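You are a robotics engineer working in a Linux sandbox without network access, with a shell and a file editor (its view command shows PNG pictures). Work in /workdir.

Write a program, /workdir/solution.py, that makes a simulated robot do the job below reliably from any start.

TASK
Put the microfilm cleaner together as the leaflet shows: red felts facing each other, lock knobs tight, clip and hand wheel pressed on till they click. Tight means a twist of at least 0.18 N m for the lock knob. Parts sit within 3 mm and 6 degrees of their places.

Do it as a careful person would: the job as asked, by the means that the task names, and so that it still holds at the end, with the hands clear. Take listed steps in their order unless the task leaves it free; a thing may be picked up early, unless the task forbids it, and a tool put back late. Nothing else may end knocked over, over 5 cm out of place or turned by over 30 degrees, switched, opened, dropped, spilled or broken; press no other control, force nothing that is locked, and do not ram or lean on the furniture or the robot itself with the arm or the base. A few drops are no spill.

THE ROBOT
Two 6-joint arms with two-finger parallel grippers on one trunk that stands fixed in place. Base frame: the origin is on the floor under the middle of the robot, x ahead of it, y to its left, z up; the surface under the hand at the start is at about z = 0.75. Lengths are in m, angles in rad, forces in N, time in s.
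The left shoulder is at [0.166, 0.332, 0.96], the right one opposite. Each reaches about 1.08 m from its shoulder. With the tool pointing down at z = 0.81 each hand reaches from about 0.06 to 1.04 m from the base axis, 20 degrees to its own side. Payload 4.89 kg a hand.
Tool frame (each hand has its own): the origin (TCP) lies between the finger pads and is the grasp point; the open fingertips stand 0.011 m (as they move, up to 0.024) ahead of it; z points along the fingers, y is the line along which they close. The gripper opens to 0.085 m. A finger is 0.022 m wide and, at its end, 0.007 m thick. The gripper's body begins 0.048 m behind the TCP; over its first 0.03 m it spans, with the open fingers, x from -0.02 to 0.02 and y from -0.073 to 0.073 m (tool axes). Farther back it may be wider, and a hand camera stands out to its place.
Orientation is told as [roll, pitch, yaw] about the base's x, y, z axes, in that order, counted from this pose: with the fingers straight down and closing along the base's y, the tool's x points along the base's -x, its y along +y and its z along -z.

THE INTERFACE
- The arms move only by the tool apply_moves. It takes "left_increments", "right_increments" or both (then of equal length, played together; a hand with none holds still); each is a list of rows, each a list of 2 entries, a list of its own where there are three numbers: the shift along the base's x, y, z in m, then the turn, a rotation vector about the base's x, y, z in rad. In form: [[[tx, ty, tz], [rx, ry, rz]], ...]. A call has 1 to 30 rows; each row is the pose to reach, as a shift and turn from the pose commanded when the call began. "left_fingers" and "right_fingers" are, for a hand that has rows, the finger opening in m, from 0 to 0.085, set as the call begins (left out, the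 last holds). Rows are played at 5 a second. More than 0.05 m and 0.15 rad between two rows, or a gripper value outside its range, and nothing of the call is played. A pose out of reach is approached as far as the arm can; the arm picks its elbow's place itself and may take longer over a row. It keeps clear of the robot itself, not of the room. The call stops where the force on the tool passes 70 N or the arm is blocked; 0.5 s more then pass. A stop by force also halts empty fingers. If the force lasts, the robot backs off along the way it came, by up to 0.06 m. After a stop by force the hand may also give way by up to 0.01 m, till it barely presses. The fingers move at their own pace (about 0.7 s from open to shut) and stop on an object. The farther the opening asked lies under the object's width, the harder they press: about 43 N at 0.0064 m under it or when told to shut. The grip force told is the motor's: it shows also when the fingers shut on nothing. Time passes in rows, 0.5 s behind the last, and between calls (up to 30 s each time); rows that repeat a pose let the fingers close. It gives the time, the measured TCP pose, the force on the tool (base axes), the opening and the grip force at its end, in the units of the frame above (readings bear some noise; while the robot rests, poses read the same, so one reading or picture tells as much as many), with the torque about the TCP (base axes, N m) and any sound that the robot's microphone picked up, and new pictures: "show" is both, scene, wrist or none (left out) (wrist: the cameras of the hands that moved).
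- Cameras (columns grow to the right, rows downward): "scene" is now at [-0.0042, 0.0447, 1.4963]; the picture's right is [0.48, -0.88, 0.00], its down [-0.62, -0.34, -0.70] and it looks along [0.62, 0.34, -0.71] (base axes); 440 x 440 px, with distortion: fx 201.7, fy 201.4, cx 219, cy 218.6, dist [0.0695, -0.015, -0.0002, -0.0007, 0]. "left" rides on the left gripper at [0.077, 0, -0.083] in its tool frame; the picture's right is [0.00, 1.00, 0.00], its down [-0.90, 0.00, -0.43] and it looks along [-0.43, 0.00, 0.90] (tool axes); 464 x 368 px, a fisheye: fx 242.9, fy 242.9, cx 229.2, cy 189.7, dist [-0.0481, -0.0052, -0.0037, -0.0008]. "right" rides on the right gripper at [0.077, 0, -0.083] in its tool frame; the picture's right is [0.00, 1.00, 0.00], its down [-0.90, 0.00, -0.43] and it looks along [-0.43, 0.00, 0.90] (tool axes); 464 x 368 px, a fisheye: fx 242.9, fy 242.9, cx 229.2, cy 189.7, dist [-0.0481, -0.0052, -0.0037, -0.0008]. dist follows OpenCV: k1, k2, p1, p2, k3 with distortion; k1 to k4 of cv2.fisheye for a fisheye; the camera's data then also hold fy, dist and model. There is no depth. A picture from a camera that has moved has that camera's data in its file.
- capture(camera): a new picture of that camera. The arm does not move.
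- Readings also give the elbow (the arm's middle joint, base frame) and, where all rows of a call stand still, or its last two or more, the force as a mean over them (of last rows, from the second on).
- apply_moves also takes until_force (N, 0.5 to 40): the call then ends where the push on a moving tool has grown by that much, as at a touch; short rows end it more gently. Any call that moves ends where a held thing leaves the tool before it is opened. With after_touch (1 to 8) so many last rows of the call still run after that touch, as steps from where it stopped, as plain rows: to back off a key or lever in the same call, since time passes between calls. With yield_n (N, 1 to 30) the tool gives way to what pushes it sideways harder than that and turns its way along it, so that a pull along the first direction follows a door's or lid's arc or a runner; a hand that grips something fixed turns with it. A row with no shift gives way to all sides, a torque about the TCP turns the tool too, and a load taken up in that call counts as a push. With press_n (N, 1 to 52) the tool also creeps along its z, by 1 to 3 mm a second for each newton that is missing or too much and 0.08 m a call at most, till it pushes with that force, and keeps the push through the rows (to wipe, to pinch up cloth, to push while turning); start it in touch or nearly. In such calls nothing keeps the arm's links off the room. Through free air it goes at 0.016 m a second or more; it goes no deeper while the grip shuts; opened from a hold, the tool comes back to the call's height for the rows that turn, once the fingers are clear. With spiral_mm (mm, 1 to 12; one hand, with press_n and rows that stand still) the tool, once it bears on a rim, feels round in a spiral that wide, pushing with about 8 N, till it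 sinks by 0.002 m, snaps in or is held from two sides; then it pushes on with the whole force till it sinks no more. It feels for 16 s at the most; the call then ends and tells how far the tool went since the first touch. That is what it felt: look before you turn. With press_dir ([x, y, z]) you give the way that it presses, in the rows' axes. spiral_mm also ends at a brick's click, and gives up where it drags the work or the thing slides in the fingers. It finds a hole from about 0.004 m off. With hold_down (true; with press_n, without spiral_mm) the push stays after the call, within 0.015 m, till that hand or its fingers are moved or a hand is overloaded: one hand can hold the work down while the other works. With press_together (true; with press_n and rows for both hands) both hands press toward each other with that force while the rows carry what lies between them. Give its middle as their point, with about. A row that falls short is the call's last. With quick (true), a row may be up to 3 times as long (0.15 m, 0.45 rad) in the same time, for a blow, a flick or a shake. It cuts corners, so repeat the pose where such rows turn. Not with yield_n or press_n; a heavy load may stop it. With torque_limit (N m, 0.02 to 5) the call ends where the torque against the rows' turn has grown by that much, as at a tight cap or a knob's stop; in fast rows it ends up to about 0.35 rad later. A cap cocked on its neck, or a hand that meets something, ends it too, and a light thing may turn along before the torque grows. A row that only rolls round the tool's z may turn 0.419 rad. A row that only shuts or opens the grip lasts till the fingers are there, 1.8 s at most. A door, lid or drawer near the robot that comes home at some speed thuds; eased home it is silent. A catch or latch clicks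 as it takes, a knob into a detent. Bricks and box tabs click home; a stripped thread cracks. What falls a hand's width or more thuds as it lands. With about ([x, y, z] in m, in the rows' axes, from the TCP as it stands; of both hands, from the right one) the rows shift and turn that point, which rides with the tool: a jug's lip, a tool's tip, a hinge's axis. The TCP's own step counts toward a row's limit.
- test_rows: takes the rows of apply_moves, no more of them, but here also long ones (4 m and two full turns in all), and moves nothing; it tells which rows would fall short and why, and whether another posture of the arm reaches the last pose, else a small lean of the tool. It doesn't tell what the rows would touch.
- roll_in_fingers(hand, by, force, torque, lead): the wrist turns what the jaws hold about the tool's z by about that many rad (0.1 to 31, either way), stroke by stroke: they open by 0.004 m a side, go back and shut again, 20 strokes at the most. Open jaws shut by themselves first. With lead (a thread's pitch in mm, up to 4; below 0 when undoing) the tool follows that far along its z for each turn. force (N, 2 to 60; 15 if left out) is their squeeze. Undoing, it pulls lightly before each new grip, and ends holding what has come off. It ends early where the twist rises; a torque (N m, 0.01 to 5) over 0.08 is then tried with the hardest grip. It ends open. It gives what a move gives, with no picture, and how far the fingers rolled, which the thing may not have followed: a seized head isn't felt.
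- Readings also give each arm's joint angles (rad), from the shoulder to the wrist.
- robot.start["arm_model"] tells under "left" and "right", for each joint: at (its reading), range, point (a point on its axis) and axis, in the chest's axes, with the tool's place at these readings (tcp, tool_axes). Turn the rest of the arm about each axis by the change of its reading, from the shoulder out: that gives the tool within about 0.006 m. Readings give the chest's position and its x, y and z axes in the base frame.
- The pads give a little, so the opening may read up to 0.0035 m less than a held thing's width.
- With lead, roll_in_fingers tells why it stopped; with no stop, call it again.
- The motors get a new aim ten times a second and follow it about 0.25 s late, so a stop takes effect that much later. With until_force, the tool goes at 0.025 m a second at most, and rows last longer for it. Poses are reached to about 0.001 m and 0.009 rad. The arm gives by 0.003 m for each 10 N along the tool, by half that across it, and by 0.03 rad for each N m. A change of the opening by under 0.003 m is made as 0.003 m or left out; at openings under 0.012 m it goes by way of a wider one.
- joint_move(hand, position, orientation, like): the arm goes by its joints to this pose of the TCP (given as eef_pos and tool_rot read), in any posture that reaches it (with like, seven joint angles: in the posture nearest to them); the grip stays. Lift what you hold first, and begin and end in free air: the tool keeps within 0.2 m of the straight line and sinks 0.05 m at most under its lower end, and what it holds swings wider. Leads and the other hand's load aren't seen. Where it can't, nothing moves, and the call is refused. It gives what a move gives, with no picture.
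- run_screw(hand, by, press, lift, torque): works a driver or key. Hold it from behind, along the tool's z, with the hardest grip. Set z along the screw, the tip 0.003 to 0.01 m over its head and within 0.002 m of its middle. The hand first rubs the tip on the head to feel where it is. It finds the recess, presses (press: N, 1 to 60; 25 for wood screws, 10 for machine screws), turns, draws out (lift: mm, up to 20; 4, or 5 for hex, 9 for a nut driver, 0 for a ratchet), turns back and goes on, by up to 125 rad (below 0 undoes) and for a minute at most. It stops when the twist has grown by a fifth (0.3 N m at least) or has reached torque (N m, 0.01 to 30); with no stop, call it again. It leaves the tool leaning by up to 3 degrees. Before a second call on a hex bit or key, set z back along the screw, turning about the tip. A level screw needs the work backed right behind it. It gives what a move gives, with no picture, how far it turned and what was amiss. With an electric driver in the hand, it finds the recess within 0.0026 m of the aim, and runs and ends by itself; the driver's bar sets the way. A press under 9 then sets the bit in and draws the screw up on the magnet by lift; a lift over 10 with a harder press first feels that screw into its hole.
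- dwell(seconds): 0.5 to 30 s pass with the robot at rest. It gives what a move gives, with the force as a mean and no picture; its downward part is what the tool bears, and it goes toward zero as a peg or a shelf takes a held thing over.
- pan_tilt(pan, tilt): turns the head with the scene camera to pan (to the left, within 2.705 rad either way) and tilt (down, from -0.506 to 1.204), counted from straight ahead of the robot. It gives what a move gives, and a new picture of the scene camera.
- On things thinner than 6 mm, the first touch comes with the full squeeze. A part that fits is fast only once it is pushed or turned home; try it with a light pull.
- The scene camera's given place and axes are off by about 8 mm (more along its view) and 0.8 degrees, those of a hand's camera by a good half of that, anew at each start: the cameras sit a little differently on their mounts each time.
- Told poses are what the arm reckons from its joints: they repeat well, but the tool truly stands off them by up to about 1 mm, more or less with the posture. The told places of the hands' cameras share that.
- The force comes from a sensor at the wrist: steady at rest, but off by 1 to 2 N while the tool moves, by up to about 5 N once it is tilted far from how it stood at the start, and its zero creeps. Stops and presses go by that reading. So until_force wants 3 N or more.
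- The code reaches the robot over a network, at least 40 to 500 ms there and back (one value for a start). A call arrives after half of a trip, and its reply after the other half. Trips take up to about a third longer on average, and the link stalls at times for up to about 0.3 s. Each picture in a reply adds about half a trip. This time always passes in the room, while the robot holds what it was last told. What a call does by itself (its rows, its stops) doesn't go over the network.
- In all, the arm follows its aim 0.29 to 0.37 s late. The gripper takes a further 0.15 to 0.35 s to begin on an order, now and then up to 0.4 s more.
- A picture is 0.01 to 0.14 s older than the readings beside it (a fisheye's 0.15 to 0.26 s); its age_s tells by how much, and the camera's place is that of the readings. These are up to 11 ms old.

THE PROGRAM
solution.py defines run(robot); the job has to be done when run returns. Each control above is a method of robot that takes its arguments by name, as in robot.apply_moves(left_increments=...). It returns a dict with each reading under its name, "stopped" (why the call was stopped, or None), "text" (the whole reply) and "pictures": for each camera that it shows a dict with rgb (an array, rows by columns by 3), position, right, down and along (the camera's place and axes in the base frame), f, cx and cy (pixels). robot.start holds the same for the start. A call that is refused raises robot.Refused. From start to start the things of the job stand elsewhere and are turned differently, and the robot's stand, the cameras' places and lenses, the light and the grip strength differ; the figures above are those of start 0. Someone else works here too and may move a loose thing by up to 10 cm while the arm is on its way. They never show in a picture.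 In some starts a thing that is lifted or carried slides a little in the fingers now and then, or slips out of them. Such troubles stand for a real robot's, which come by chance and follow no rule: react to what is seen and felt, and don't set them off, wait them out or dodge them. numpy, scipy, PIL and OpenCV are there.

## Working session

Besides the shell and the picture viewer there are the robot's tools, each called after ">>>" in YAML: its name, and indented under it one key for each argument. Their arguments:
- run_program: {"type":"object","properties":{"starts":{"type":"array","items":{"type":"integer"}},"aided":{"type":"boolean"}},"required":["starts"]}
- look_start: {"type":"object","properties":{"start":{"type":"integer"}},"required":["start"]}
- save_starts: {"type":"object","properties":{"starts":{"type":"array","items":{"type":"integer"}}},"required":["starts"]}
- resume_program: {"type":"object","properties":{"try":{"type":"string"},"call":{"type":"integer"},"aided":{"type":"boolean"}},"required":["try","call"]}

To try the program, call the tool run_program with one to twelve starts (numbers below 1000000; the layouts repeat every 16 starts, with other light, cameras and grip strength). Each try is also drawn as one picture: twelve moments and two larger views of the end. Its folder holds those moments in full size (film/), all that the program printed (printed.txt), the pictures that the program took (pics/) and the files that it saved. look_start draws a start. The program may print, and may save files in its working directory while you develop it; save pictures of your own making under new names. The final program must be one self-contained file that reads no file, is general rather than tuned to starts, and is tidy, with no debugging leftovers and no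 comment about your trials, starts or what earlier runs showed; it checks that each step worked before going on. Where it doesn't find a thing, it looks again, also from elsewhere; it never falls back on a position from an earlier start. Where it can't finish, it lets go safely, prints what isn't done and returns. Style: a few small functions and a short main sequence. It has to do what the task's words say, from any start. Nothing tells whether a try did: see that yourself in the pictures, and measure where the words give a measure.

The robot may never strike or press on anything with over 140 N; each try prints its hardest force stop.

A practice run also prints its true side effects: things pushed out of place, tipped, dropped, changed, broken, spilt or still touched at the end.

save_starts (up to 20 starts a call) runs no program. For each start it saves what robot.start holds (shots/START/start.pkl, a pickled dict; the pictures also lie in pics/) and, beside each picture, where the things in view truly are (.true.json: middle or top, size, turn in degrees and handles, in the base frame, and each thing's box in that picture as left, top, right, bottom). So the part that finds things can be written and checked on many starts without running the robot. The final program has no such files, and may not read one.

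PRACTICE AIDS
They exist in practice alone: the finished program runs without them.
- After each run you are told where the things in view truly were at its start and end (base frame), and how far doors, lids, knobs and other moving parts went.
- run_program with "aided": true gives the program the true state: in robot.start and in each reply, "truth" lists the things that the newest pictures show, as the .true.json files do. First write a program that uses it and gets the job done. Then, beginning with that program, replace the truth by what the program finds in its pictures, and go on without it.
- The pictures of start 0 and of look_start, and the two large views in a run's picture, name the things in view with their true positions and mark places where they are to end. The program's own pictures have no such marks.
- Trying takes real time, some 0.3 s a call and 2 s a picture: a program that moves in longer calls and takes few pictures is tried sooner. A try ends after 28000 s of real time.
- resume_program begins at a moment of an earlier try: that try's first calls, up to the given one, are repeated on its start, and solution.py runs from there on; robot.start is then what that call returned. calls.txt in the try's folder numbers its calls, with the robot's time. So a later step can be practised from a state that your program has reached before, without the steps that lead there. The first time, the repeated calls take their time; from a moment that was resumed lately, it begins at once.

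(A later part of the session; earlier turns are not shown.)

View /tmp/a.png

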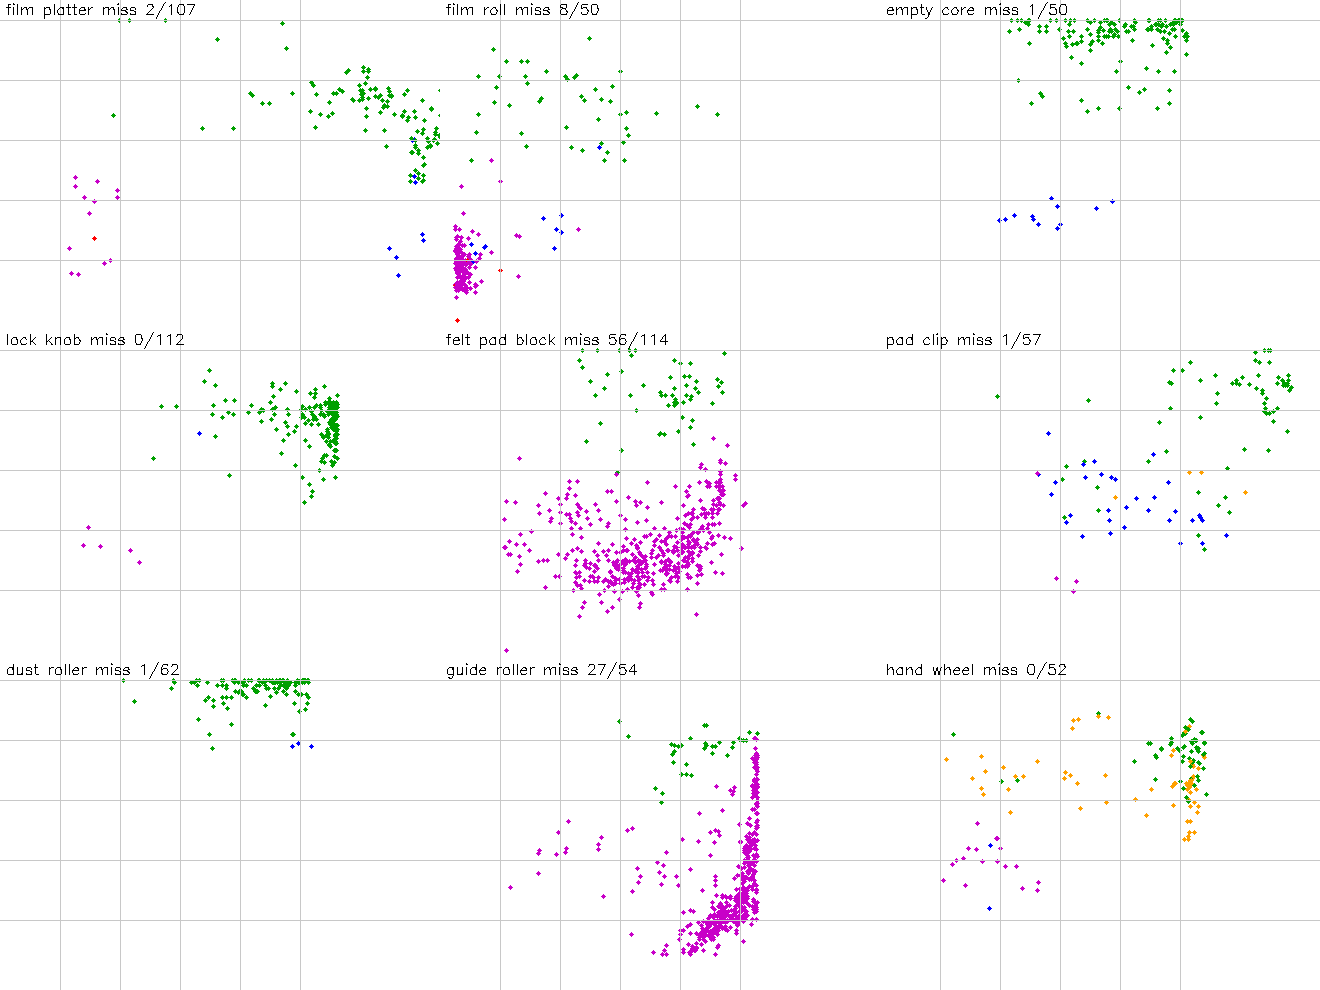

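```bash
cd /workdir && ls -la src dev runs && cat src/a_model.py src/c_view.py
```

```text
dev:
total 192
drwxr-xr-x 2 agent agent  4096 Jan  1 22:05 .
drwxr-xr-x 8 agent agent  4096 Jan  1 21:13 ..
-rw-r--r-- 1 agent agent  2413 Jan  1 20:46 base.py
-rw-r--r-- 1 agent agent  1846 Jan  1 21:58 c1.py
-rw-r--r-- 1 agent agent  1034 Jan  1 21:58 c2.py
-rw-r--r-- 1 agent agent  1184 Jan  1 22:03 c3.py
-rw-r--r-- 1 agent agent  2297 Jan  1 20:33 cal0.py
-rw-r--r-- 1 agent agent  3170 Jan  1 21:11 cal010.pkl
-rw-r--r-- 1 agent agent   328 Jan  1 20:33 cal3.npy
-rw-r--r-- 1 agent agent  1765 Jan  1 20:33 cam.py
-rw-r--r-- 1 agent agent  2228 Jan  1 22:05 d.py
-rw-r--r-- 1 agent agent   863 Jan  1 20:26 e1.py
-rw-r--r-- 1 agent agent  1687 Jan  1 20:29 e2.py
-rw-r--r-- 1 agent agent   925 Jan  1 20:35 e3.py
-rw-r--r-- 1 agent agent   908 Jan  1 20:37 e4.py
-rw-r--r-- 1 agent agent  1387 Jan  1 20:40 e5.py
-rw-r--r-- 1 agent agent  1853 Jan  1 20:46 e6.py
-rw-r--r-- 1 agent agent  1115 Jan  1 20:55 e7.py
-rw-r--r-- 1 agent agent   689 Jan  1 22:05 f1.py
-rw-r--r-- 1 agent agent  1197 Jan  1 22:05 f2.py
-rw-r--r-- 1 agent agent  2158 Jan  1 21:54 fake.py
-rw-r--r-- 1 agent agent 34791 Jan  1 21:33 lays.pkl
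-rw-r--r-- 1 agent agent  1607 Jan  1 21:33 lays.py
-rw-r--r-- 1 agent agent   774 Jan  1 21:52 m1.py
-rw-r--r-- 1 agent agent  1027 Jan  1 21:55 m2.py
-rw-r--r-- 1 agent agent  2179 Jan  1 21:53 m3.py
-rw-r--r-- 1 agent agent   910 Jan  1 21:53 m4.py
-rw-r--r-- 1 agent agent  1863 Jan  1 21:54 m5.py
-rw-r--r-- 1 agent agent   641 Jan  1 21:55 m6.py
-rw-r--r-- 1 agent agent  2164 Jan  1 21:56 m7.py
-rw-r--r-- 1 agent agent  1367 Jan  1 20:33 meas.py
-rw-r--r-- 1 agent agent   555 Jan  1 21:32 p1.py
-rw-r--r-- 1 agent agent   438 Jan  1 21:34 p2.py
-rw-r--r-- 1 agent agent  2704 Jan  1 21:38 rec.py
-rw-r--r-- 1 agent agent  1418 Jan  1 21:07 s1.py
-rw-r--r-- 1 agent agent   500 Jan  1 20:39 t.py
-rw-r--r-- 1 agent agent  1000 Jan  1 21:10 t1.py
-rw-r--r-- 1 agent agent   950 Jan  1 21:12 t2.py
-rw-r--r-- 1 agent agent  1448 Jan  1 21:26 truth.py
-rw-r--r-- 1 agent agent   480 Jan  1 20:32 vw.py

runs:
total 148
drwxr-xr-x 37 agent agent 4096 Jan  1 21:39 .
drwxr-xr-x  8 agent agent 4096 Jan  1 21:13 ..
drwxr-xr-x  3 agent agent 4096 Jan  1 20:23 002_start1
drwxr-xr-x  4 agent agent 4096 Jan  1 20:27 003_start3
drwxr-xr-x  4 agent agent 4096 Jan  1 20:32 004_start3
drwxr-xr-x  4 agent agent 4096 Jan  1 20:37 005_start3
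drwxr-xr-x  4 agent agent 4096 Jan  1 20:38 006_start3
drwxr-xr-x  4 agent agent 4096 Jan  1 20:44 007_start3
drwxr-xr-x  4 agent agent 4096 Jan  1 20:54 008_start3
drwxr-xr-x  4 agent agent 4096 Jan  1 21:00 009_start3
drwxr-xr-x  4 agent agent 4096 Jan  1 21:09 010_start16
drwxr-xr-x  4 agent agent 4096 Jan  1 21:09 010_start17
drwxr-xr-x  4 agent agent 4096 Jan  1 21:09 010_start18
drwxr-xr-x  4 agent agent 4096 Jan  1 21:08 010_start19
drwxr-xr-x  4 agent agent 4096 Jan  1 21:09 010_start20
drwxr-xr-x  4 agent agent 4096 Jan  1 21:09 010_start21
drwxr-xr-x  4 agent agent 4096 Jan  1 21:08 010_start22
drwxr-xr-x  4 agent agent 4096 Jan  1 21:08 010_start23
drwxr-xr-x  4 agent agent 4096 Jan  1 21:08 010_start24
drwxr-xr-x  4 agent agent 4096 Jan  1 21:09 010_start25
drwxr-xr-x  4 agent agent 4096 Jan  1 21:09 010_start26
drwxr-xr-x  4 agent agent 4096 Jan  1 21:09 010_start27
drwxr-xr-x  4 agent agent 4096 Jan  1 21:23 011_start32
drwxr-xr-x  4 agent agent 4096 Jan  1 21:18 011_start35
drwxr-xr-x  4 agent agent 4096 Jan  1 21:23 011_start40
drwxr-xr-x  4 agent agent 4096 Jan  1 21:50 012_start48
drwxr-xr-x  4 agent agent 4096 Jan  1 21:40 012_start49
drwxr-xr-x  4 agent agent 4096 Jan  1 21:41 012_start50
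drwxr-xr-x  4 agent agent 4096 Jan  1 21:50 012_start51
drwxr-xr-x  4 agent agent 4096 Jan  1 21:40 012_start52
drwxr-xr-x  4 agent agent 4096 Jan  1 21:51 012_start53
drwxr-xr-x  4 agent agent 4096 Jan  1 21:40 012_start54
drwxr-xr-x  4 agent agent 4096 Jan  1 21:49 012_start55
drwxr-xr-x  4 agent agent 4096 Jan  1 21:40 012_start56
drwxr-xr-x  4 agent agent 4096 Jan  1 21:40 012_start57
drwxr-xr-x  4 agent agent 4096 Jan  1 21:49 012_start58
drwxr-xr-x  4 agent agent 4096 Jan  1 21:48 012_start59

src:
total 68
drwxr-xr-x 2 agent agent  4096 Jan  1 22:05 .
drwxr-xr-x 8 agent agent  4096 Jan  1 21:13 ..
-rw-r--r-- 1 agent agent  7851 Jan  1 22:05 a_model.py
-rw-r--r-- 1 agent agent  9221 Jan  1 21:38 b_arm.py
-rw-r--r-- 1 agent agent  2947 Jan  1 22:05 c_view.py
-rw-r--r-- 1 agent agent  6551 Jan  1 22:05 d_deck.py
-rw-r--r-- 1 agent agent  3778 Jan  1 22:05 e_fit.py
-rw-r--r-- 1 agent agent  6975 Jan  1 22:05 f_find.py
-rw-r--r-- 1 agent agent 10825 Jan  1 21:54 g_steps.py
-rw-r--r-- 1 agent agent  3500 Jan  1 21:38 h_main.py
"""Puts the microfilm cleaner together with the left arm, in the order of the leaflet.

Poses are 4 x 4 matrices in the base frame. The hand's frame sits at the TCP, with z up the
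fingers, y along their closing line and the camera on the -x side. A part's frame sits in the
middle of its foot. The deck's frame sits in the middle of its top, x towards the leaflet.
"""
from collections import namedtuple
from functools import lru_cache
from itertools import product

import cv2
import numpy as np
from scipy.ndimage import gaussian_filter1d
from scipy.optimize import least_squares
from scipy.spatial.transform import Rotation

MM = 0.001
PI = np.pi
TABLE_Z = 0.75
DECK_HEIGHT = 0.03


class Trouble(Exception):
    """A step did not work."""


# ---------------------------------------------------------------- geometry

def pose(x=0.0, y=0.0, z=0.0, yaw=0.0, pitch=0.0, roll=0.0):
    """A pose, or an array of poses if the arguments are arrays."""
    values = np.stack(np.broadcast_arrays(x, y, z, roll, pitch, yaw), -1)
    T = np.zeros(values.shape[:-1] + (4, 4))
    T[..., :3, :3] = Rotation.from_euler('xyz', values[..., 3:]).as_matrix()
    T[..., :3, 3], T[..., 3, 3] = values[..., :3], 1
    return T


def apply(T, points):
    return np.asarray(points) @ T[:3, :3].T + T[:3, 3]


def inverse(T):
    return np.linalg.inv(T)


def raised(T, dz):
    return pose(z=dz) @ T


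def turned(T, axis, angle):
    """T turned about the plumb line through another pose."""
    centre = pose(*axis[:3, 3])
    return centre @ pose(yaw=angle) @ inverse(centre) @ T


def wrap(angle):
    return (angle + PI) % (2 * PI) - PI


def yaw_of(T):
    return np.arctan2(T[1, 0] - T[0, 1], T[0, 0] + T[1, 1])


def tilt_of(T):
    return np.arccos(np.clip(T[2, 2], -1, 1))


def apart(A, B):
    return np.linalg.norm(A[:3, 3] - B[:3, 3])


def unit(v):
    return v / (np.linalg.norm(v, axis=-1, keepdims=True) + 1e-12)


def grid(xs, ys, zs=(0.0,)):
    return np.stack(np.meshgrid(xs, ys, zs, indexing='ij'), -1).reshape(-1, 3)


Solid = namedtuple('Solid', 'round centre half colour')


def box(dx, dy, z0, z1, colour=None, x=0.0, y=0.0):
    """An upright box, given in mm."""
    return Solid(False, np.array([x, y, (z0 + z1) / 2]) * MM, np.array([dx, dy, z1 - z0]) * MM / 2, colour)


def disc(d, z0, z1, colour=None, x=0.0, y=0.0):
    """An upright cylinder, given in mm."""
    return box(d, d, z0, z1, colour, x, y)._replace(round=True)


def distance(solids, points):
    """Signed distance from points to the nearest of the solids."""
    nearest = np.inf
    for s in solids:
        q = np.abs(points - s.centre)
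        if s.round:
            q = np.stack([np.hypot(q[..., 0], q[..., 1]), q[..., 2]], -1) - s.half[1:]
        else:
            q = q - s.half
        nearest = np.minimum(nearest, np.linalg.norm(np.maximum(q, 0), axis=-1) + np.minimum(q.max(-1), 0))
    return nearest


def outline(s, end, n):
    """The polygon of a solid's foot (end -1) or top (end 1)."""
    a = np.arange(n) * 2 * PI / n
    ring = np.c_[np.cos(a), np.sin(a)]
    return s.centre + s.half * np.c_[ring if s.round else ring / np.abs(ring).max(1, keepdims=True), np.full(n, end)]


def rim(s, z, n):
    """Points round a solid's side at height z, clear of its corners, with their outward normals."""
    if s.round:
        a = (np.arange(n) + 0.5) * 2 * PI / n
        normal = np.c_[np.cos(a), np.sin(a), 0 * a]
        points = normal * s.half
    else:
        normal = np.repeat([[1, 0, 0], [0, 1, 0], [-1, 0, 0], [0, -1, 0]], n // 4, 0).astype(float)
        along = np.tile(np.linspace(-0.75, 0.75, n // 4), 4)[:, None] * np.cross([0, 0, 1], normal)
        points = (normal + along) * s.half
    return points + [s.centre[0], s.centre[1], z], normal


# ---------------------------------------------------------------- the kit

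# grip_z: the TCP's height over the foot in a grip; symmetry: how many turns about its axis leave
# the part as it was (0: any); reversible: whether it is the same upside down
Kind = namedtuple('Kind', 'solids holes grip_z symmetry reversible')
KINDS = {
    'film platter': Kind([disc(25.2, 3, 38, 'grey'), disc(22.6, 38, 39, 'grey'), disc(100.6, 0, 3, 'grey')],
                         [box(8.3, 8.3, 0, 39)], 37 * MM, 4, False),
    'film roll': Kind([disc(57, 0.5, 34.5, 'dark'), disc(33, 0, 35, 'grey')], [disc(25.6, 0, 35)], 35 * MM, 0, True),
    'empty core': Kind([disc(50, 0, 35, 'yellow')], [disc(25.6, 0, 35)], 35 * MM, 0, True),
    'lock knob': Kind([disc(32, 0.5, 15.3, 'brass'), disc(26.2, 0, 18.5, 'brass')], [disc(7, 0, 9)], 28 * MM, 0, False),
    'felt pad block': Kind([box(15.6, 30.2, 0, 40.3, 'grey', x=-2.2), box(4.4, 28.3, 0.6, 40, 'red', x=7.8)],
                           [], 46 * MM, 1, True),
    'pad clip': Kind([box(96, 28, 0, 12, 'orange')],
                     [disc(6.5, 0, 12, x=37), disc(6.5, 0, 12, x=-37)], 27 * MM, 2, True),
    'dust roller': Kind([disc(34, 0, 39, 'blue')], [disc(8.4, 0, 39)], 38 * MM, 0, True),
    'guide roller': Kind([disc(24, 40, 41, 'grey'), disc(20, 1.5, 40, 'grey'), disc(24.4, 0.5, 1.5, 'grey')],
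                         [disc(6.2, 0.5, 41)], 40 * MM, 0, True),
    'hand wheel': Kind([disc(50.4, 1.8, 16.6, 'red'), disc(45, 0, 19.8, 'red'), disc(8.5, 19.8, 40, 'dark', x=16)],
                       [], 27 * MM, 1, False),
}

DECK = [box(180, 320, -30, 0), box(50, 39, 0, 8, x=-54, y=5),
        disc(11, 0, 47.5, x=33, y=85), disc(11, 0, 47.5, x=33, y=-85),
        disc(11, 0, 50, x=-54, y=42), disc(11, 0, 50, x=-54, y=-32),
        disc(7.5, 0, 39, x=-54, y=110), disc(5.5, 0, 39, x=-54, y=-70), disc(7, 0, 18, x=-54, y=-126)]
FILM_PATH = np.array([[26.4, 113.9], [-53.9, 129.2], [-68.1, 123], [-73, 110.1], [-54, 25], [-54, -15],
                      [-67, -70], [-59.9, -81.9], [20, -107.6]]) * MM

# The leaflet is a tent card; its frame lies in the sloping face, x up from the middle of its foot.
LEAFLET_SLOPE = pose(pitch=-np.radians(63))
LEAFLET = [box(297, 420, -300, 0, x=148.5)]
DIVIDER = [box(1000, 3000, -30, 1000, x=500)]

# the part, its place in the deck's frame, and how far above that it meets its pin or slot
Step = namedtuple('Step', 'name seat entry')


def step(name, x, y, z, top, yaw=0):
    return Step(name, pose(x * MM, y * MM, z * MM, np.radians(yaw)), (top - z) * MM)


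STEPS = [
    step('film platter', 33, 85, 3, 47.5), step('film platter', 33, -85, 3, 47.5),
    step('film roll', 33, 85, 6, 47.5), step('empty core', 33, -85, 6, 47.5),
    step('lock knob', 33, 85, 42, 47.5), step('lock knob', 33, -85, 42, 47.5),
    step('felt pad block', -43.6, 5, 0, 8, yaw=180), step('felt pad block', -64.4, 5, 0, 8),
    step('pad clip', -54, 5, 41, 50, yaw=90),
    step('dust roller', -54, 110, 3, 39), step('guide roller', -54, -70, 3, 39),
    step('hand wheel', -54, -126, 3, 18, yaw=-90),
]


class Part:
    """One part of the kit, where it was last seen, and how well it showed there."""

    def __init__(self, name, T, score=1.0):
        self.name, self.kind, self.T, self.score = name, KINDS[name], T, score
        self.hull = np.vstack([outline(s, end, 16) for s in self.kind.solids for end in (-1, 1)])
        self.height = self.hull[:, 2].max()
        self.radius = np.hypot(self.hull[:, 0], self.hull[:, 1]).max()
        self.views = []

    def middle(self):
        return apply(self.T, [0, 0, self.height / 2])

    def flipped(self, T):
        return T @ pose(z=self.height, roll=PI)

    def resting(self, T, level=TABLE_Z):
        """T raised or lowered till the part's lowest point lies at this level."""
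        return raised(T, level - apply(T, self.hull)[:, 2].min())

    def overlaps(self, other):
        return min(distance(a.kind.solids, apply(inverse(a.T) @ b.T, np.vstack([b.hull, b.hull.mean(0)]))).min()
                   for a, b in ((self, other), (other, self))) < 0


# ---------------------------------------------------------------- pictures

class View:
    """A picture of the hand's fisheye camera; mount corrects the camera's told place and axes."""

    def __init__(self, picture, mount, hand, opening):
        self.rgb = picture['rgb'].astype(np.float32)
        self.focal = np.array([picture['f'], picture['fy']])
        self.centre = np.array([picture['cx'], picture['cy']])
        self.bend = np.r_[np.asarray(picture['dist'])[::-1], 1]
        u, _, v = np.linalg.svd(np.array([picture['right'], picture['down'], picture['along']]).T)
        self.told = np.array(picture['position']), u @ v
        self.hand = hand
        self.clear = self.remount(mount).open_view(opening)

    def remount(self, mount):
        place, axes = self.told
        self.place, self.axes = place + axes @ mount[:3], axes @ Rotation.from_rotvec(mount[3:]).as_matrix()
        return self

    def project(self, points):
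        q = (points - self.place) @ self.axes
        side = np.hypot(q[..., :1], q[..., 1:2]) + 1e-12
        angle = np.arctan2(side, q[..., 2:]).clip(0, 1.3)
        return q[..., :2] * (angle * np.polyval(self.bend, angle ** 2) / side) * self.focal + self.centre

    def paint(self, mask, T, solids, value=0):
        """Fills the mask where the solids show."""
        for s in solids:
            low, high = (self.project(apply(T, outline(s, end, 48))).round().astype(np.int32) for end in (-1, 1))
            for polygon in (low, high, *np.stack([low, high, np.roll(high, 1, 0), np.roll(low, 1, 0)], 1)):
                cv2.fillPoly(mask, [polygon], value)

    def open_view(self, opening):
        """One at the pixels that show the room, zero at the rim and where the hand itself shows."""
        w, tip = opening / 2 / MM, -tip_depth(opening) / MM
        hand = [box(56, 50, 60, 80)]
        for side in (-1, 1):
            hand += [box(23, 9, tip - 1, tip + 38, y=side * (w + 3.7)),
                     box(24, 14, tip + 20, tip + 40, y=side * (w + 12)),
                     box(40, 34, tip + 44, 80, y=side * (w + 10)),
                     box(26, 50 - w / 2, tip + 55, 85, y=side * (w / 4 + 50))]
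        mask = np.zeros(self.rgb.shape[:2], np.float32)
        cv2.circle(mask, self.centre.astype(int).tolist(), int(0.92 * self.focal[0]), 1, -1)
        self.paint(mask, self.hand, hand)
        return np.pad(mask[3:-3, 3:-3], 3)

    def blocked(self, points):
        return sample(self.clear, self.project(points)) < 0.99


def sample(image, pixels):
    """The image's values at these pixels; zero outside it."""
    flat = pixels.reshape(-1, 2).astype(np.float32)
    rows = np.resize(flat, (len(flat) // 1024 + 1, 1024, 2))
    values = cv2.remap(image, rows, None, cv2.INTER_LINEAR)
    return values.reshape(-1, *image.shape[2:])[:len(flat)].reshape(pixels.shape[:-1] + image.shape[2:])


def blur(image, width):
    return cv2.GaussianBlur(image, (0, 0), width)
```

```bash
cd /workdir && cat src/d_deck.py src/e_fit.py src/f_find.py
```

```text
# ---------------------------------------------------------------- finding the deck

def spot_deck(view):
    """The deck's rough pose (up to a half turn) from its teal top, and how well it shows."""
    cell = 0.005
    spots = grid(0.1 + cell * np.arange(220), -0.6 + cell * np.arange(360), [TABLE_Z + DECK_HEIGHT])
    r, g, b = sample(blur(view.rgb, 1), view.project(spots)).T
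    teal = (g + b - 2 * r) / (r + g + b + 30)
    vote = (np.clip(teal / 0.08, -1, 1) * (r + g + b > 90)).astype(np.float32).reshape(220, 360)
    offsets = grid(*[np.arange(-44, 45) * cell] * 2).reshape(89, 89, 3)
    best = (0, None)
    for yaw in np.radians(np.arange(-90, 90, 3)):
        edge = distance(DECK[:1], apply(pose(z=-0.015, yaw=-yaw), offsets))
        kernel = ((edge < 0) - 1.0 * ((edge >= 0) & (edge < 0.025))) / (edge < 0).sum()
        score = cv2.filter2D(vote, -1, kernel.astype(np.float32), borderType=cv2.BORDER_CONSTANT)
        if score.max() > best[0]:
            best = score.max(), pose(*spots[score.argmax()], yaw)
    return best


def path_points():
    """Points along the film path that is printed on the deck, with its direction there."""
    points, along = [], []
    for a, b in zip(FILM_PATH, FILM_PATH[1:]):
        length = np.linalg.norm(b - a)
        for s in np.arange(3 * MM, length - 2 * MM, 3 * MM):
            points.append([*a + (b - a) * s / length, 0])
            along.append([*(b - a) / length, 0])
    return np.array(points), np.array(along)


def best_match(view, image, points, weights, poses, reach, step):
    """The score and the pose, shifted on a level grid, at which the points gather most from the image."""
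    shifts = grid(*[np.arange(-reach, reach + step / 2, step)] * 2)[:, None]
    scores = np.array([sample(image, view.project(apply(T, points) + shifts)) @ weights for T in poses])
    i, j = np.unravel_index(scores.argmax(), scores.shape)
    return scores[i, j], pose(*shifts[j, 0]) @ poses[i]


def path_match(view, poses):
    """The deck pose near one of these at which the printed path lies on thin bright lines."""
    lines = cv2.morphologyEx(blur(view.rgb[..., 0], 0.7), cv2.MORPH_TOPHAT, np.ones((5, 5)))
    points = path_points()[0][::2]
    return best_match(view, lines.clip(0, 25), points, np.ones(len(points)), poses, 20 * MM, MM)[1]


def profiles(view, image, points, along, reach):
    """Picture values across a line at its points: pixels, normals, offsets and the values."""
    pixels = view.project(points)
    tangent = unit(view.project(points + 0.1 * MM * along) - pixels)
    normal = tangent[:, ::-1] * [1, -1]
    offsets = np.arange(-reach, reach + 0.1, 0.25)
    spots = (pixels[:, None, None] + normal[:, None, None] * offsets[:, None, None]
             + tangent[:, None, None] * np.array([[-1], [0], [1]]))
    return pixels, normal, offsets, sample(image, spots).mean(2)


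def peaks(response, offsets):
    """Place and height of each row's highest peak; the height is zero if it lies at an end."""
    at = response.argmax(1)
    i = at.clip(1, len(offsets) - 2)
    a, b, c = (response[np.arange(len(i)), i + k] for k in (-1, 0, 1))
    return offsets[i] + 0.125 * ((c - a) / (2 * b - a - c + 1e-9)).clip(-1, 1), b * (at == i)


def path_marks(view, deck, reach):
    """Where the printed path shows in the picture: points of the deck, their pixels and normals."""
    points, along = path_points()
    pixels, normal, offsets, values = profiles(view, view.rgb[..., 0], apply(deck, points),
                                               along @ deck[:3, :3].T, reach + 2.5)
    values = gaussian_filter1d(values, 2.5, axis=1)
    left, middle, right = values[:, :-20], values[:, 10:-10], values[:, 20:]
    shift, height = peaks(middle - (left + right) / 2, offsets[10:-10])
    good = (height > 6) & ((middle - np.maximum(left, right)).max(1) > 0.7 * height)
    return points[good], (pixels + normal * shift[:, None])[good], normal[good]


def calibrate(views, deck):
    """Fits the camera's mount and the deck's pose to the printed path in all views."""
    guesses = [path_match(view, [deck]) for view in views]
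    x = np.zeros(10)

    def misses(x):
        T = deck @ pose(*x[6:])
        return np.concatenate([((view.remount(x[:6]).project(apply(T, points)) - pixels) * normal).sum(1)
                               for view, (points, pixels, normal) in zip(views, marks)] + [x[:6] * 20, x[8:9] * 2000])

    for reach in (4, 3, 2, 1.5):
        marks = [path_marks(view, T, reach) for view, T in zip(views, guesses)]
        x = least_squares(misses, x, loss='soft_l1', f_scale=0.15, x_scale=MM).x
        left = np.abs(misses(x))
        guesses = [deck @ pose(*x[6:])] * len(views)
    return x[:6], guesses[0], (left < 0.4).sum() / (len(views) * len(path_points()[0]))


def find_leaflet(view, deck):
    """The pose of the leaflet's sloping face, from its bright outline."""
    foot, side = np.linspace(-0.2, 0.2, 21), np.linspace(0.01, 0.15, 10)
    border = np.vstack([grid([0], foot), grid(side, [-0.21]), grid(side, [0.21])])
    inward = np.repeat([(1, 0, 0), (0, 1, 0), (0, -1, 0)], [len(foot), len(side), len(side)], 0)
    weights, T = np.repeat([1, -1], len(border)), deck @ pose(0.13, 0, -DECK_HEIGHT) @ LEAFLET_SLOPE
    for reach, step, turn in ((0.08, 5 * MM, 0.03), (0.005, MM, 0.006)):
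        points = np.vstack([border + inward * (step + MM), border - inward * (step + MM)])
        poses = [turned(T, T, k * turn) for k in range(-5, 6)]
        T = best_match(view, np.log(view.rgb[..., 1] + 20), points, weights, poses, reach, step)[1]
    return T


def find_divider(views, deck):
    """The pose of the wall behind the deck, from where the brown table top ends."""
    depths = np.arange(0.2, 0.6, 2 * MM)
    spots = apply(deck, grid(depths, np.r_[-0.55:-0.26:0.01, 0.26:0.55:0.01], [-DECK_HEIGHT]))
    drop = 0
    for view in views:
        r, g, _ = sample(view.rgb, view.project(spots)).T
        brown = np.where(view.blocked(spots), np.nan, np.clip((r - g) / (r + g + 20), 0, 0.15)).reshape(len(depths), -1)
        drop = drop + np.nansum(brown[:-4] - brown[4:], 1)
    return deck @ pose(depths[np.argmax(drop) + 2])


def colour_cast(view, deck):
    """The gains that give the table round the deck its usual brown."""
    spots = apply(deck, grid(np.arange(-0.2, 0.1, 0.01), np.r_[-0.35:-0.2:0.01, 0.2:0.35:0.01], [-DECK_HEIGHT]))
    gains = np.array([85, 64, 55]) / np.median(sample(view.rgb, view.project(spots[~view.blocked(spots)])), 0)
    return (gains / np.sqrt(gains[1])).astype(np.float32)


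# ---------------------------------------------------------------- measuring a part

def edge_points(view, kind, T):
    """Points on the edges that a part at T shows the camera, and their directions, in its own frame."""
    eye, up = apply(inverse(T), view.place), np.array([0, 0, 1.0])
    points, along = [], []
    for s, end in product(kind.solids + kind.holes, (-1, 1)):
        p, normal = rim(s, s.centre[2] + end * s.half[2], 48 if s.half[0] > 0.01 else 20)
        side, cap = ((eye - p) * normal).sum(1) > 0, end * (eye[2] - p[:, 2]) > 0
        shown = cap if s.colour is None or s.half[2] < 0.6 * MM else (side != cap) | (cap & (s.half[2] > 4 * MM))
        points.append(p[shown])
        along.append(np.cross(up, normal[shown]))
    for s in kind.solids:
        x, y = (eye - s.centre)[:2]
        if s.round:
            a = np.arctan2(y, x) + np.array([-1, 1]) * np.arccos(min(1, s.half[0] / np.hypot(x, y)))
            corners = np.c_[np.cos(a), np.sin(a)][:2 * (np.hypot(x, y) > 2 * s.half[0])]
        else:
            corners = [c for c in product((-1, 1), repeat=2) if np.any(np.multiply(c, (x, y)) > s.half[:2])]
        for corner, z in product(corners, np.linspace(-0.7, 0.7, int(s.half[2] / (3 * MM)))):
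            points.append([s.centre + s.half * [*corner, z]])
            along.append([up])
    points, along = np.vstack(points), np.vstack(along)
    sight = points + np.arange(1, 60, 2)[:, None, None] * MM * unit(eye - points)
    seen = (distance(kind.solids, sight).min(0) > -0.3 * MM) & ~view.blocked(apply(T, points))
    return points[seen], along[seen]


def edge_marks(view, kind, T, reach):
    """The picture's edges next to the part's: points of the part, their pixels, normals and weights."""
    points, along = edge_points(view, kind, T)
    pixels, normal, offsets, values = profiles(view, np.sqrt(view.rgb + 10), apply(T, points),
                                               along @ T[:3, :3].T, reach + 2)
    slope = np.linalg.norm(gaussian_filter1d(values, 2.5, axis=1, order=1), axis=2)[:, 4:-4] * 4
    shift, height = peaks(slope / (1 + (offsets[4:-4] / (2 * reach + 2)) ** 2), offsets[4:-4])
    return points, pixels + normal * shift[:, None], normal, np.clip(height / 0.6 - 0.4, 0, 1)


def fit(part, views, spread, axes=np.eye(4), reaches=(4, 4, 2.5, 2.5, 1.5, 1.5)):
    """The part's pose that best lays its edges on the pictures', and the share of them that match.

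    spread says how far it may be off in x, y, z, yaw, pitch and roll, counted in the given axes.
    """
    pivot = axes.copy()
    pivot[:3, 3] = part.middle()
    local, x = inverse(pivot) @ part.T, np.zeros(6)

    def placed(x):
        return pivot @ pose(*x * spread) @ local

    def misses(x):
        T = placed(x)
        return np.concatenate([((view.project(apply(T, points)) - pixels) * normal).sum(1)
                               for view, (points, pixels, normal, _) in zip(views, marks)])

    for reach in reaches:
        marks = [edge_marks(view, part.kind, placed(x), reach) for view in views]
        weight = np.concatenate([m[3] for m in marks])
        if len(weight) < 10:
            return part.T, 0.0
        miss, change = misses(x), np.zeros(6)
        slopes = np.stack([misses(x + d) - miss for d in np.eye(6) * 0.01], 1) / 0.01
        for _ in range(4):
            w = weight / (1 + ((miss + slopes @ change) / (0.35 * reach)) ** 2)
            change = -np.linalg.solve(slopes.T * w @ slopes + np.eye(6), slopes.T @ (w * miss) + x)
        x = x + change
    return placed(x), float(np.mean((np.abs(misses(x)) < 1) & (weight > 0.2)))


ON_TABLE = np.array([0.01, 0.01, 0.0003, 0.3, 0, 0])
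FREE = np.array([0.01, 0.01, 0.01, 0.3, 0.3, 0.3])
IN_HAND = np.array([0.002, 0.0005, 0.004, 0.1, 0.1, 0.005])


# ---------------------------------------------------------------- finding parts

# each material in shade and in light, and how far its tint may stray from that line
COLOURS = {
    'table': ((52, 37, 31), (112, 90, 80), 0.035), 'deck': ((70, 92, 86), (150, 172, 164), 0.04),
    'grey': ((66, 63, 58), (245, 246, 248), 0.05), 'dark': ((26, 24, 24), (24, 9, 5), 0.12),
    'yellow': ((123, 92, 16), (245, 237, 155), 0.08), 'brass': ((105, 89, 57), (240, 232, 200), 0.045),
    'orange': ((150, 80, 30), (252, 195, 129), 0.09), 'red': ((90, 12, 10), (201, 140, 138), 0.09),
    'blue': ((8, 32, 80), (135, 182, 237), 0.14),
}


def tint(rgb):
    return np.log(np.float32(rgb) + 8) @ np.float32([[1, 0, 0.067], [-1, 1, 0.067], [0, -1, 0.067]])


def colour_votes(rgb):
    """For each pixel and material, from -1 (it is another) to 1 (it is this one)."""
    tints, costs = tint(blur(rgb, 0.7)), []
    for shade, light, width in COLOURS.values():
        offset, line = tints - tint(shade), tint(light) - tint(shade)
        offset -= (offset @ line / (line @ line)).clip(0, 1)[..., None] * line
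        costs.append(1.25 * np.log1p((offset ** 2).sum(-1) / width ** 2) + np.log(width))
    best, second = np.sort(costs, 0)[:2]
    floors = np.array([-0.1 if name == 'dark' else -1 for name in COLOURS])[:, None, None]
    return (np.where(costs == best, second, best) - costs).clip(floors, 1).astype(np.float32)


def evidence(bench, view, on_deck):
    """The view's colour votes, wiped where no loose part can show."""
    mask, width = np.zeros_like(view.clear), (inverse(bench.deck) @ bench.divider)[0, 3] / MM + 400
    view.paint(mask, bench.divider, [box(width, 1360, -31, -30, x=-width / 2)], 1)
    view.paint(mask, bench.leaflet, [box(297, 420, -1, 0, x=148.5)])
    view.paint(mask, bench.leaflet @ inverse(LEAFLET_SLOPE), [box(220, 420, -1, 0, x=110)])
    view.paint(mask, bench.deck, DECK[1:] if on_deck else DECK)
    for part in bench.fitted:
        view.paint(mask, part.T, part.kind.solids)
    return colour_votes(view.rgb * bench.gains) * cv2.erode(mask, np.ones((5, 5))) * view.clear


@lru_cache(None)
def surface(name):
    """Points spread over a part's outside: their places, normals, areas and materials."""
    kind, rows = KINDS[name], []
    for s in kind.solids:
        (a, b, c), colour = s.half, list(COLOURS).index(s.colour)
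        counts = np.clip(s.half / (2.5 * MM), [4, 4, 1], [10, 10, 5]).round()
        xs, ys, zs = ((np.arange(n) + 0.5) / n * 2 - 1 for n in counts)
        rows += [(s.centre + s.half * [x, y, end], [0, 0, end], 4 * a * b / len(xs) / len(ys), colour)
                 for x, y, end in product(xs, ys, (-1, 1)) if not s.round or np.hypot(x, y) < 0.97]
        rows += [(p, normal, (PI * a / 4 if s.round else abs(normal @ [b, a, 0])) * c / len(zs), colour)
                 for z in zs for p, normal in zip(*rim(s, s.centre[2] + z * c, 16))]
    points, normals, areas, colours = (np.array(column) for column in zip(*rows))
    outside = (distance(kind.solids, points + normals * 0.3 * MM) > 0) & (distance(kind.holes, points) > 0.1 * MM)
    return points[outside], normals[outside], areas[outside], colours[outside]


def colour_score(name, poses, views, votes):
    """For each pose, the area of the part that shows in its own colours less the area that does not."""
    points, normals, areas, colours = surface(name)
    axes = poses[:, :3, :3].transpose(0, 2, 1)
    points, normals, score = points @ axes + poses[:, None, :3, 3], normals @ axes, 0
    for view, vote in zip(views, votes):
        facing = (normals * unit(view.place - points)).sum(-1).clip(0) * areas
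        pixels = view.project(points).round().astype(int).clip(0, np.array(vote.shape[:0:-1]) - 1)
        score = score + (facing * vote[colours, pixels[..., 1], pixels[..., 0]]).sum(1) / len(views)
    return score


def hot_spots(bench, part, views, votes, heights):
    """The places where most of the part's colours show in all the views, the clearest first."""
    spots = apply(bench.deck, grid(np.arange(-0.4, 0.4, 0.006), np.arange(-0.68, 0.68, 0.006), heights - DECK_HEIGHT))
    colours, size = np.unique(surface(part.name)[3]), min(part.radius, 0.025)
    heat = np.mean([sample(blur(vote[colours].max(0).clip(0), 120 * size / (view.place[2] - TABLE_Z)),
                           view.project(spots)) for view, vote in zip(views, votes)], 0)
    for _ in range(5):
        if heat.max() > 0.15:
            spot = spots[heat.argmax()]
            heat[np.linalg.norm((spots - spot)[:, :2], axis=1) < part.radius + 0.02] = 0
            yield spot


def attitudes(kind, tumbled):
    """Ways in which a part may stand, or with tumbled also lie."""
    spins = np.arange(0, 2 * PI / kind.symmetry, PI / 4) if kind.symmetry else [0]
    tips = np.arange(1, 4 if kind.reversible else 7) * PI / 6 if tumbled else []
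    return np.array([pose(yaw=spin + turn) for spin in spins for turn in (0, PI / 8)]
                    + [pose(yaw=turn, pitch=tip) @ pose(yaw=spin)
                       for tip, spin, turn in product(tips, spins, np.arange(0, 2 * PI, PI / 6))])


def place_by_colour(part, spot, views, votes, tumbled):
    """The pose near the spot in which the part's colours fit best, and its score."""
    chance, to_foot = np.random.default_rng(0), pose(z=-part.height / 2)
    steps = np.linspace(-1, 1, 3 if tumbled else 5) * max(0.6 * part.radius, 0.012)
    poses = (pose(*(spot + grid(steps, steps)).T)[:, None] @ attitudes(part.kind, tumbled)).reshape(-1, 4, 4)
    spread = np.array([6 * MM, 6 * MM, 6 * MM * tumbled, 0.3, 0.25 * tumbled, 0.25 * tumbled])
    for scale in np.geomspace(1, 0.15, 10 if tumbled else 4):
        scores = colour_score(part.name, poses @ to_foot, views, votes)
        order = np.argsort(-scores)[:40 if tumbled else 8]
        best, nudges = poses[order], chance.normal(size=(12 * len(order), 6)) * spread * scale
        poses = np.vstack([best, pose(*nudges[:, :3].T) @ best.repeat(12, 0) @ pose(0, 0, 0, *nudges[:, 3:].T)])
    return best[0] @ to_foot, scores.max()


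def sightings(bench, name, views, votes, tumbled=False):
    """The parts of this name that the views show, each with the area that it accounts for."""
    model = Part(name, np.eye(4))
    heights = np.arange(0.012, 0.08, 0.014) if tumbled else np.array([model.height / 2])
    for spot in hot_spots(bench, model, views, votes, heights):
        T, area = place_by_colour(model, spot, views, votes, tumbled)
        share = area / surface(name)[2].sum() * 4
        if share > (0.05 if name == 'film roll' else 0.2):
            starts = [T @ pose(yaw=turn) for turn in ((0, 0.5, 1) if name == 'film platter' else (0,))]
            T, match = max((fit(Part(name, T), views, FREE if tumbled else ON_TABLE) for T in starts), key=lambda f: f[1])
            part = Part(name, model.flipped(T) if model.kind.reversible and T[2, 2] < 0 else T, match)
            part.share = share
            yield part, area
```

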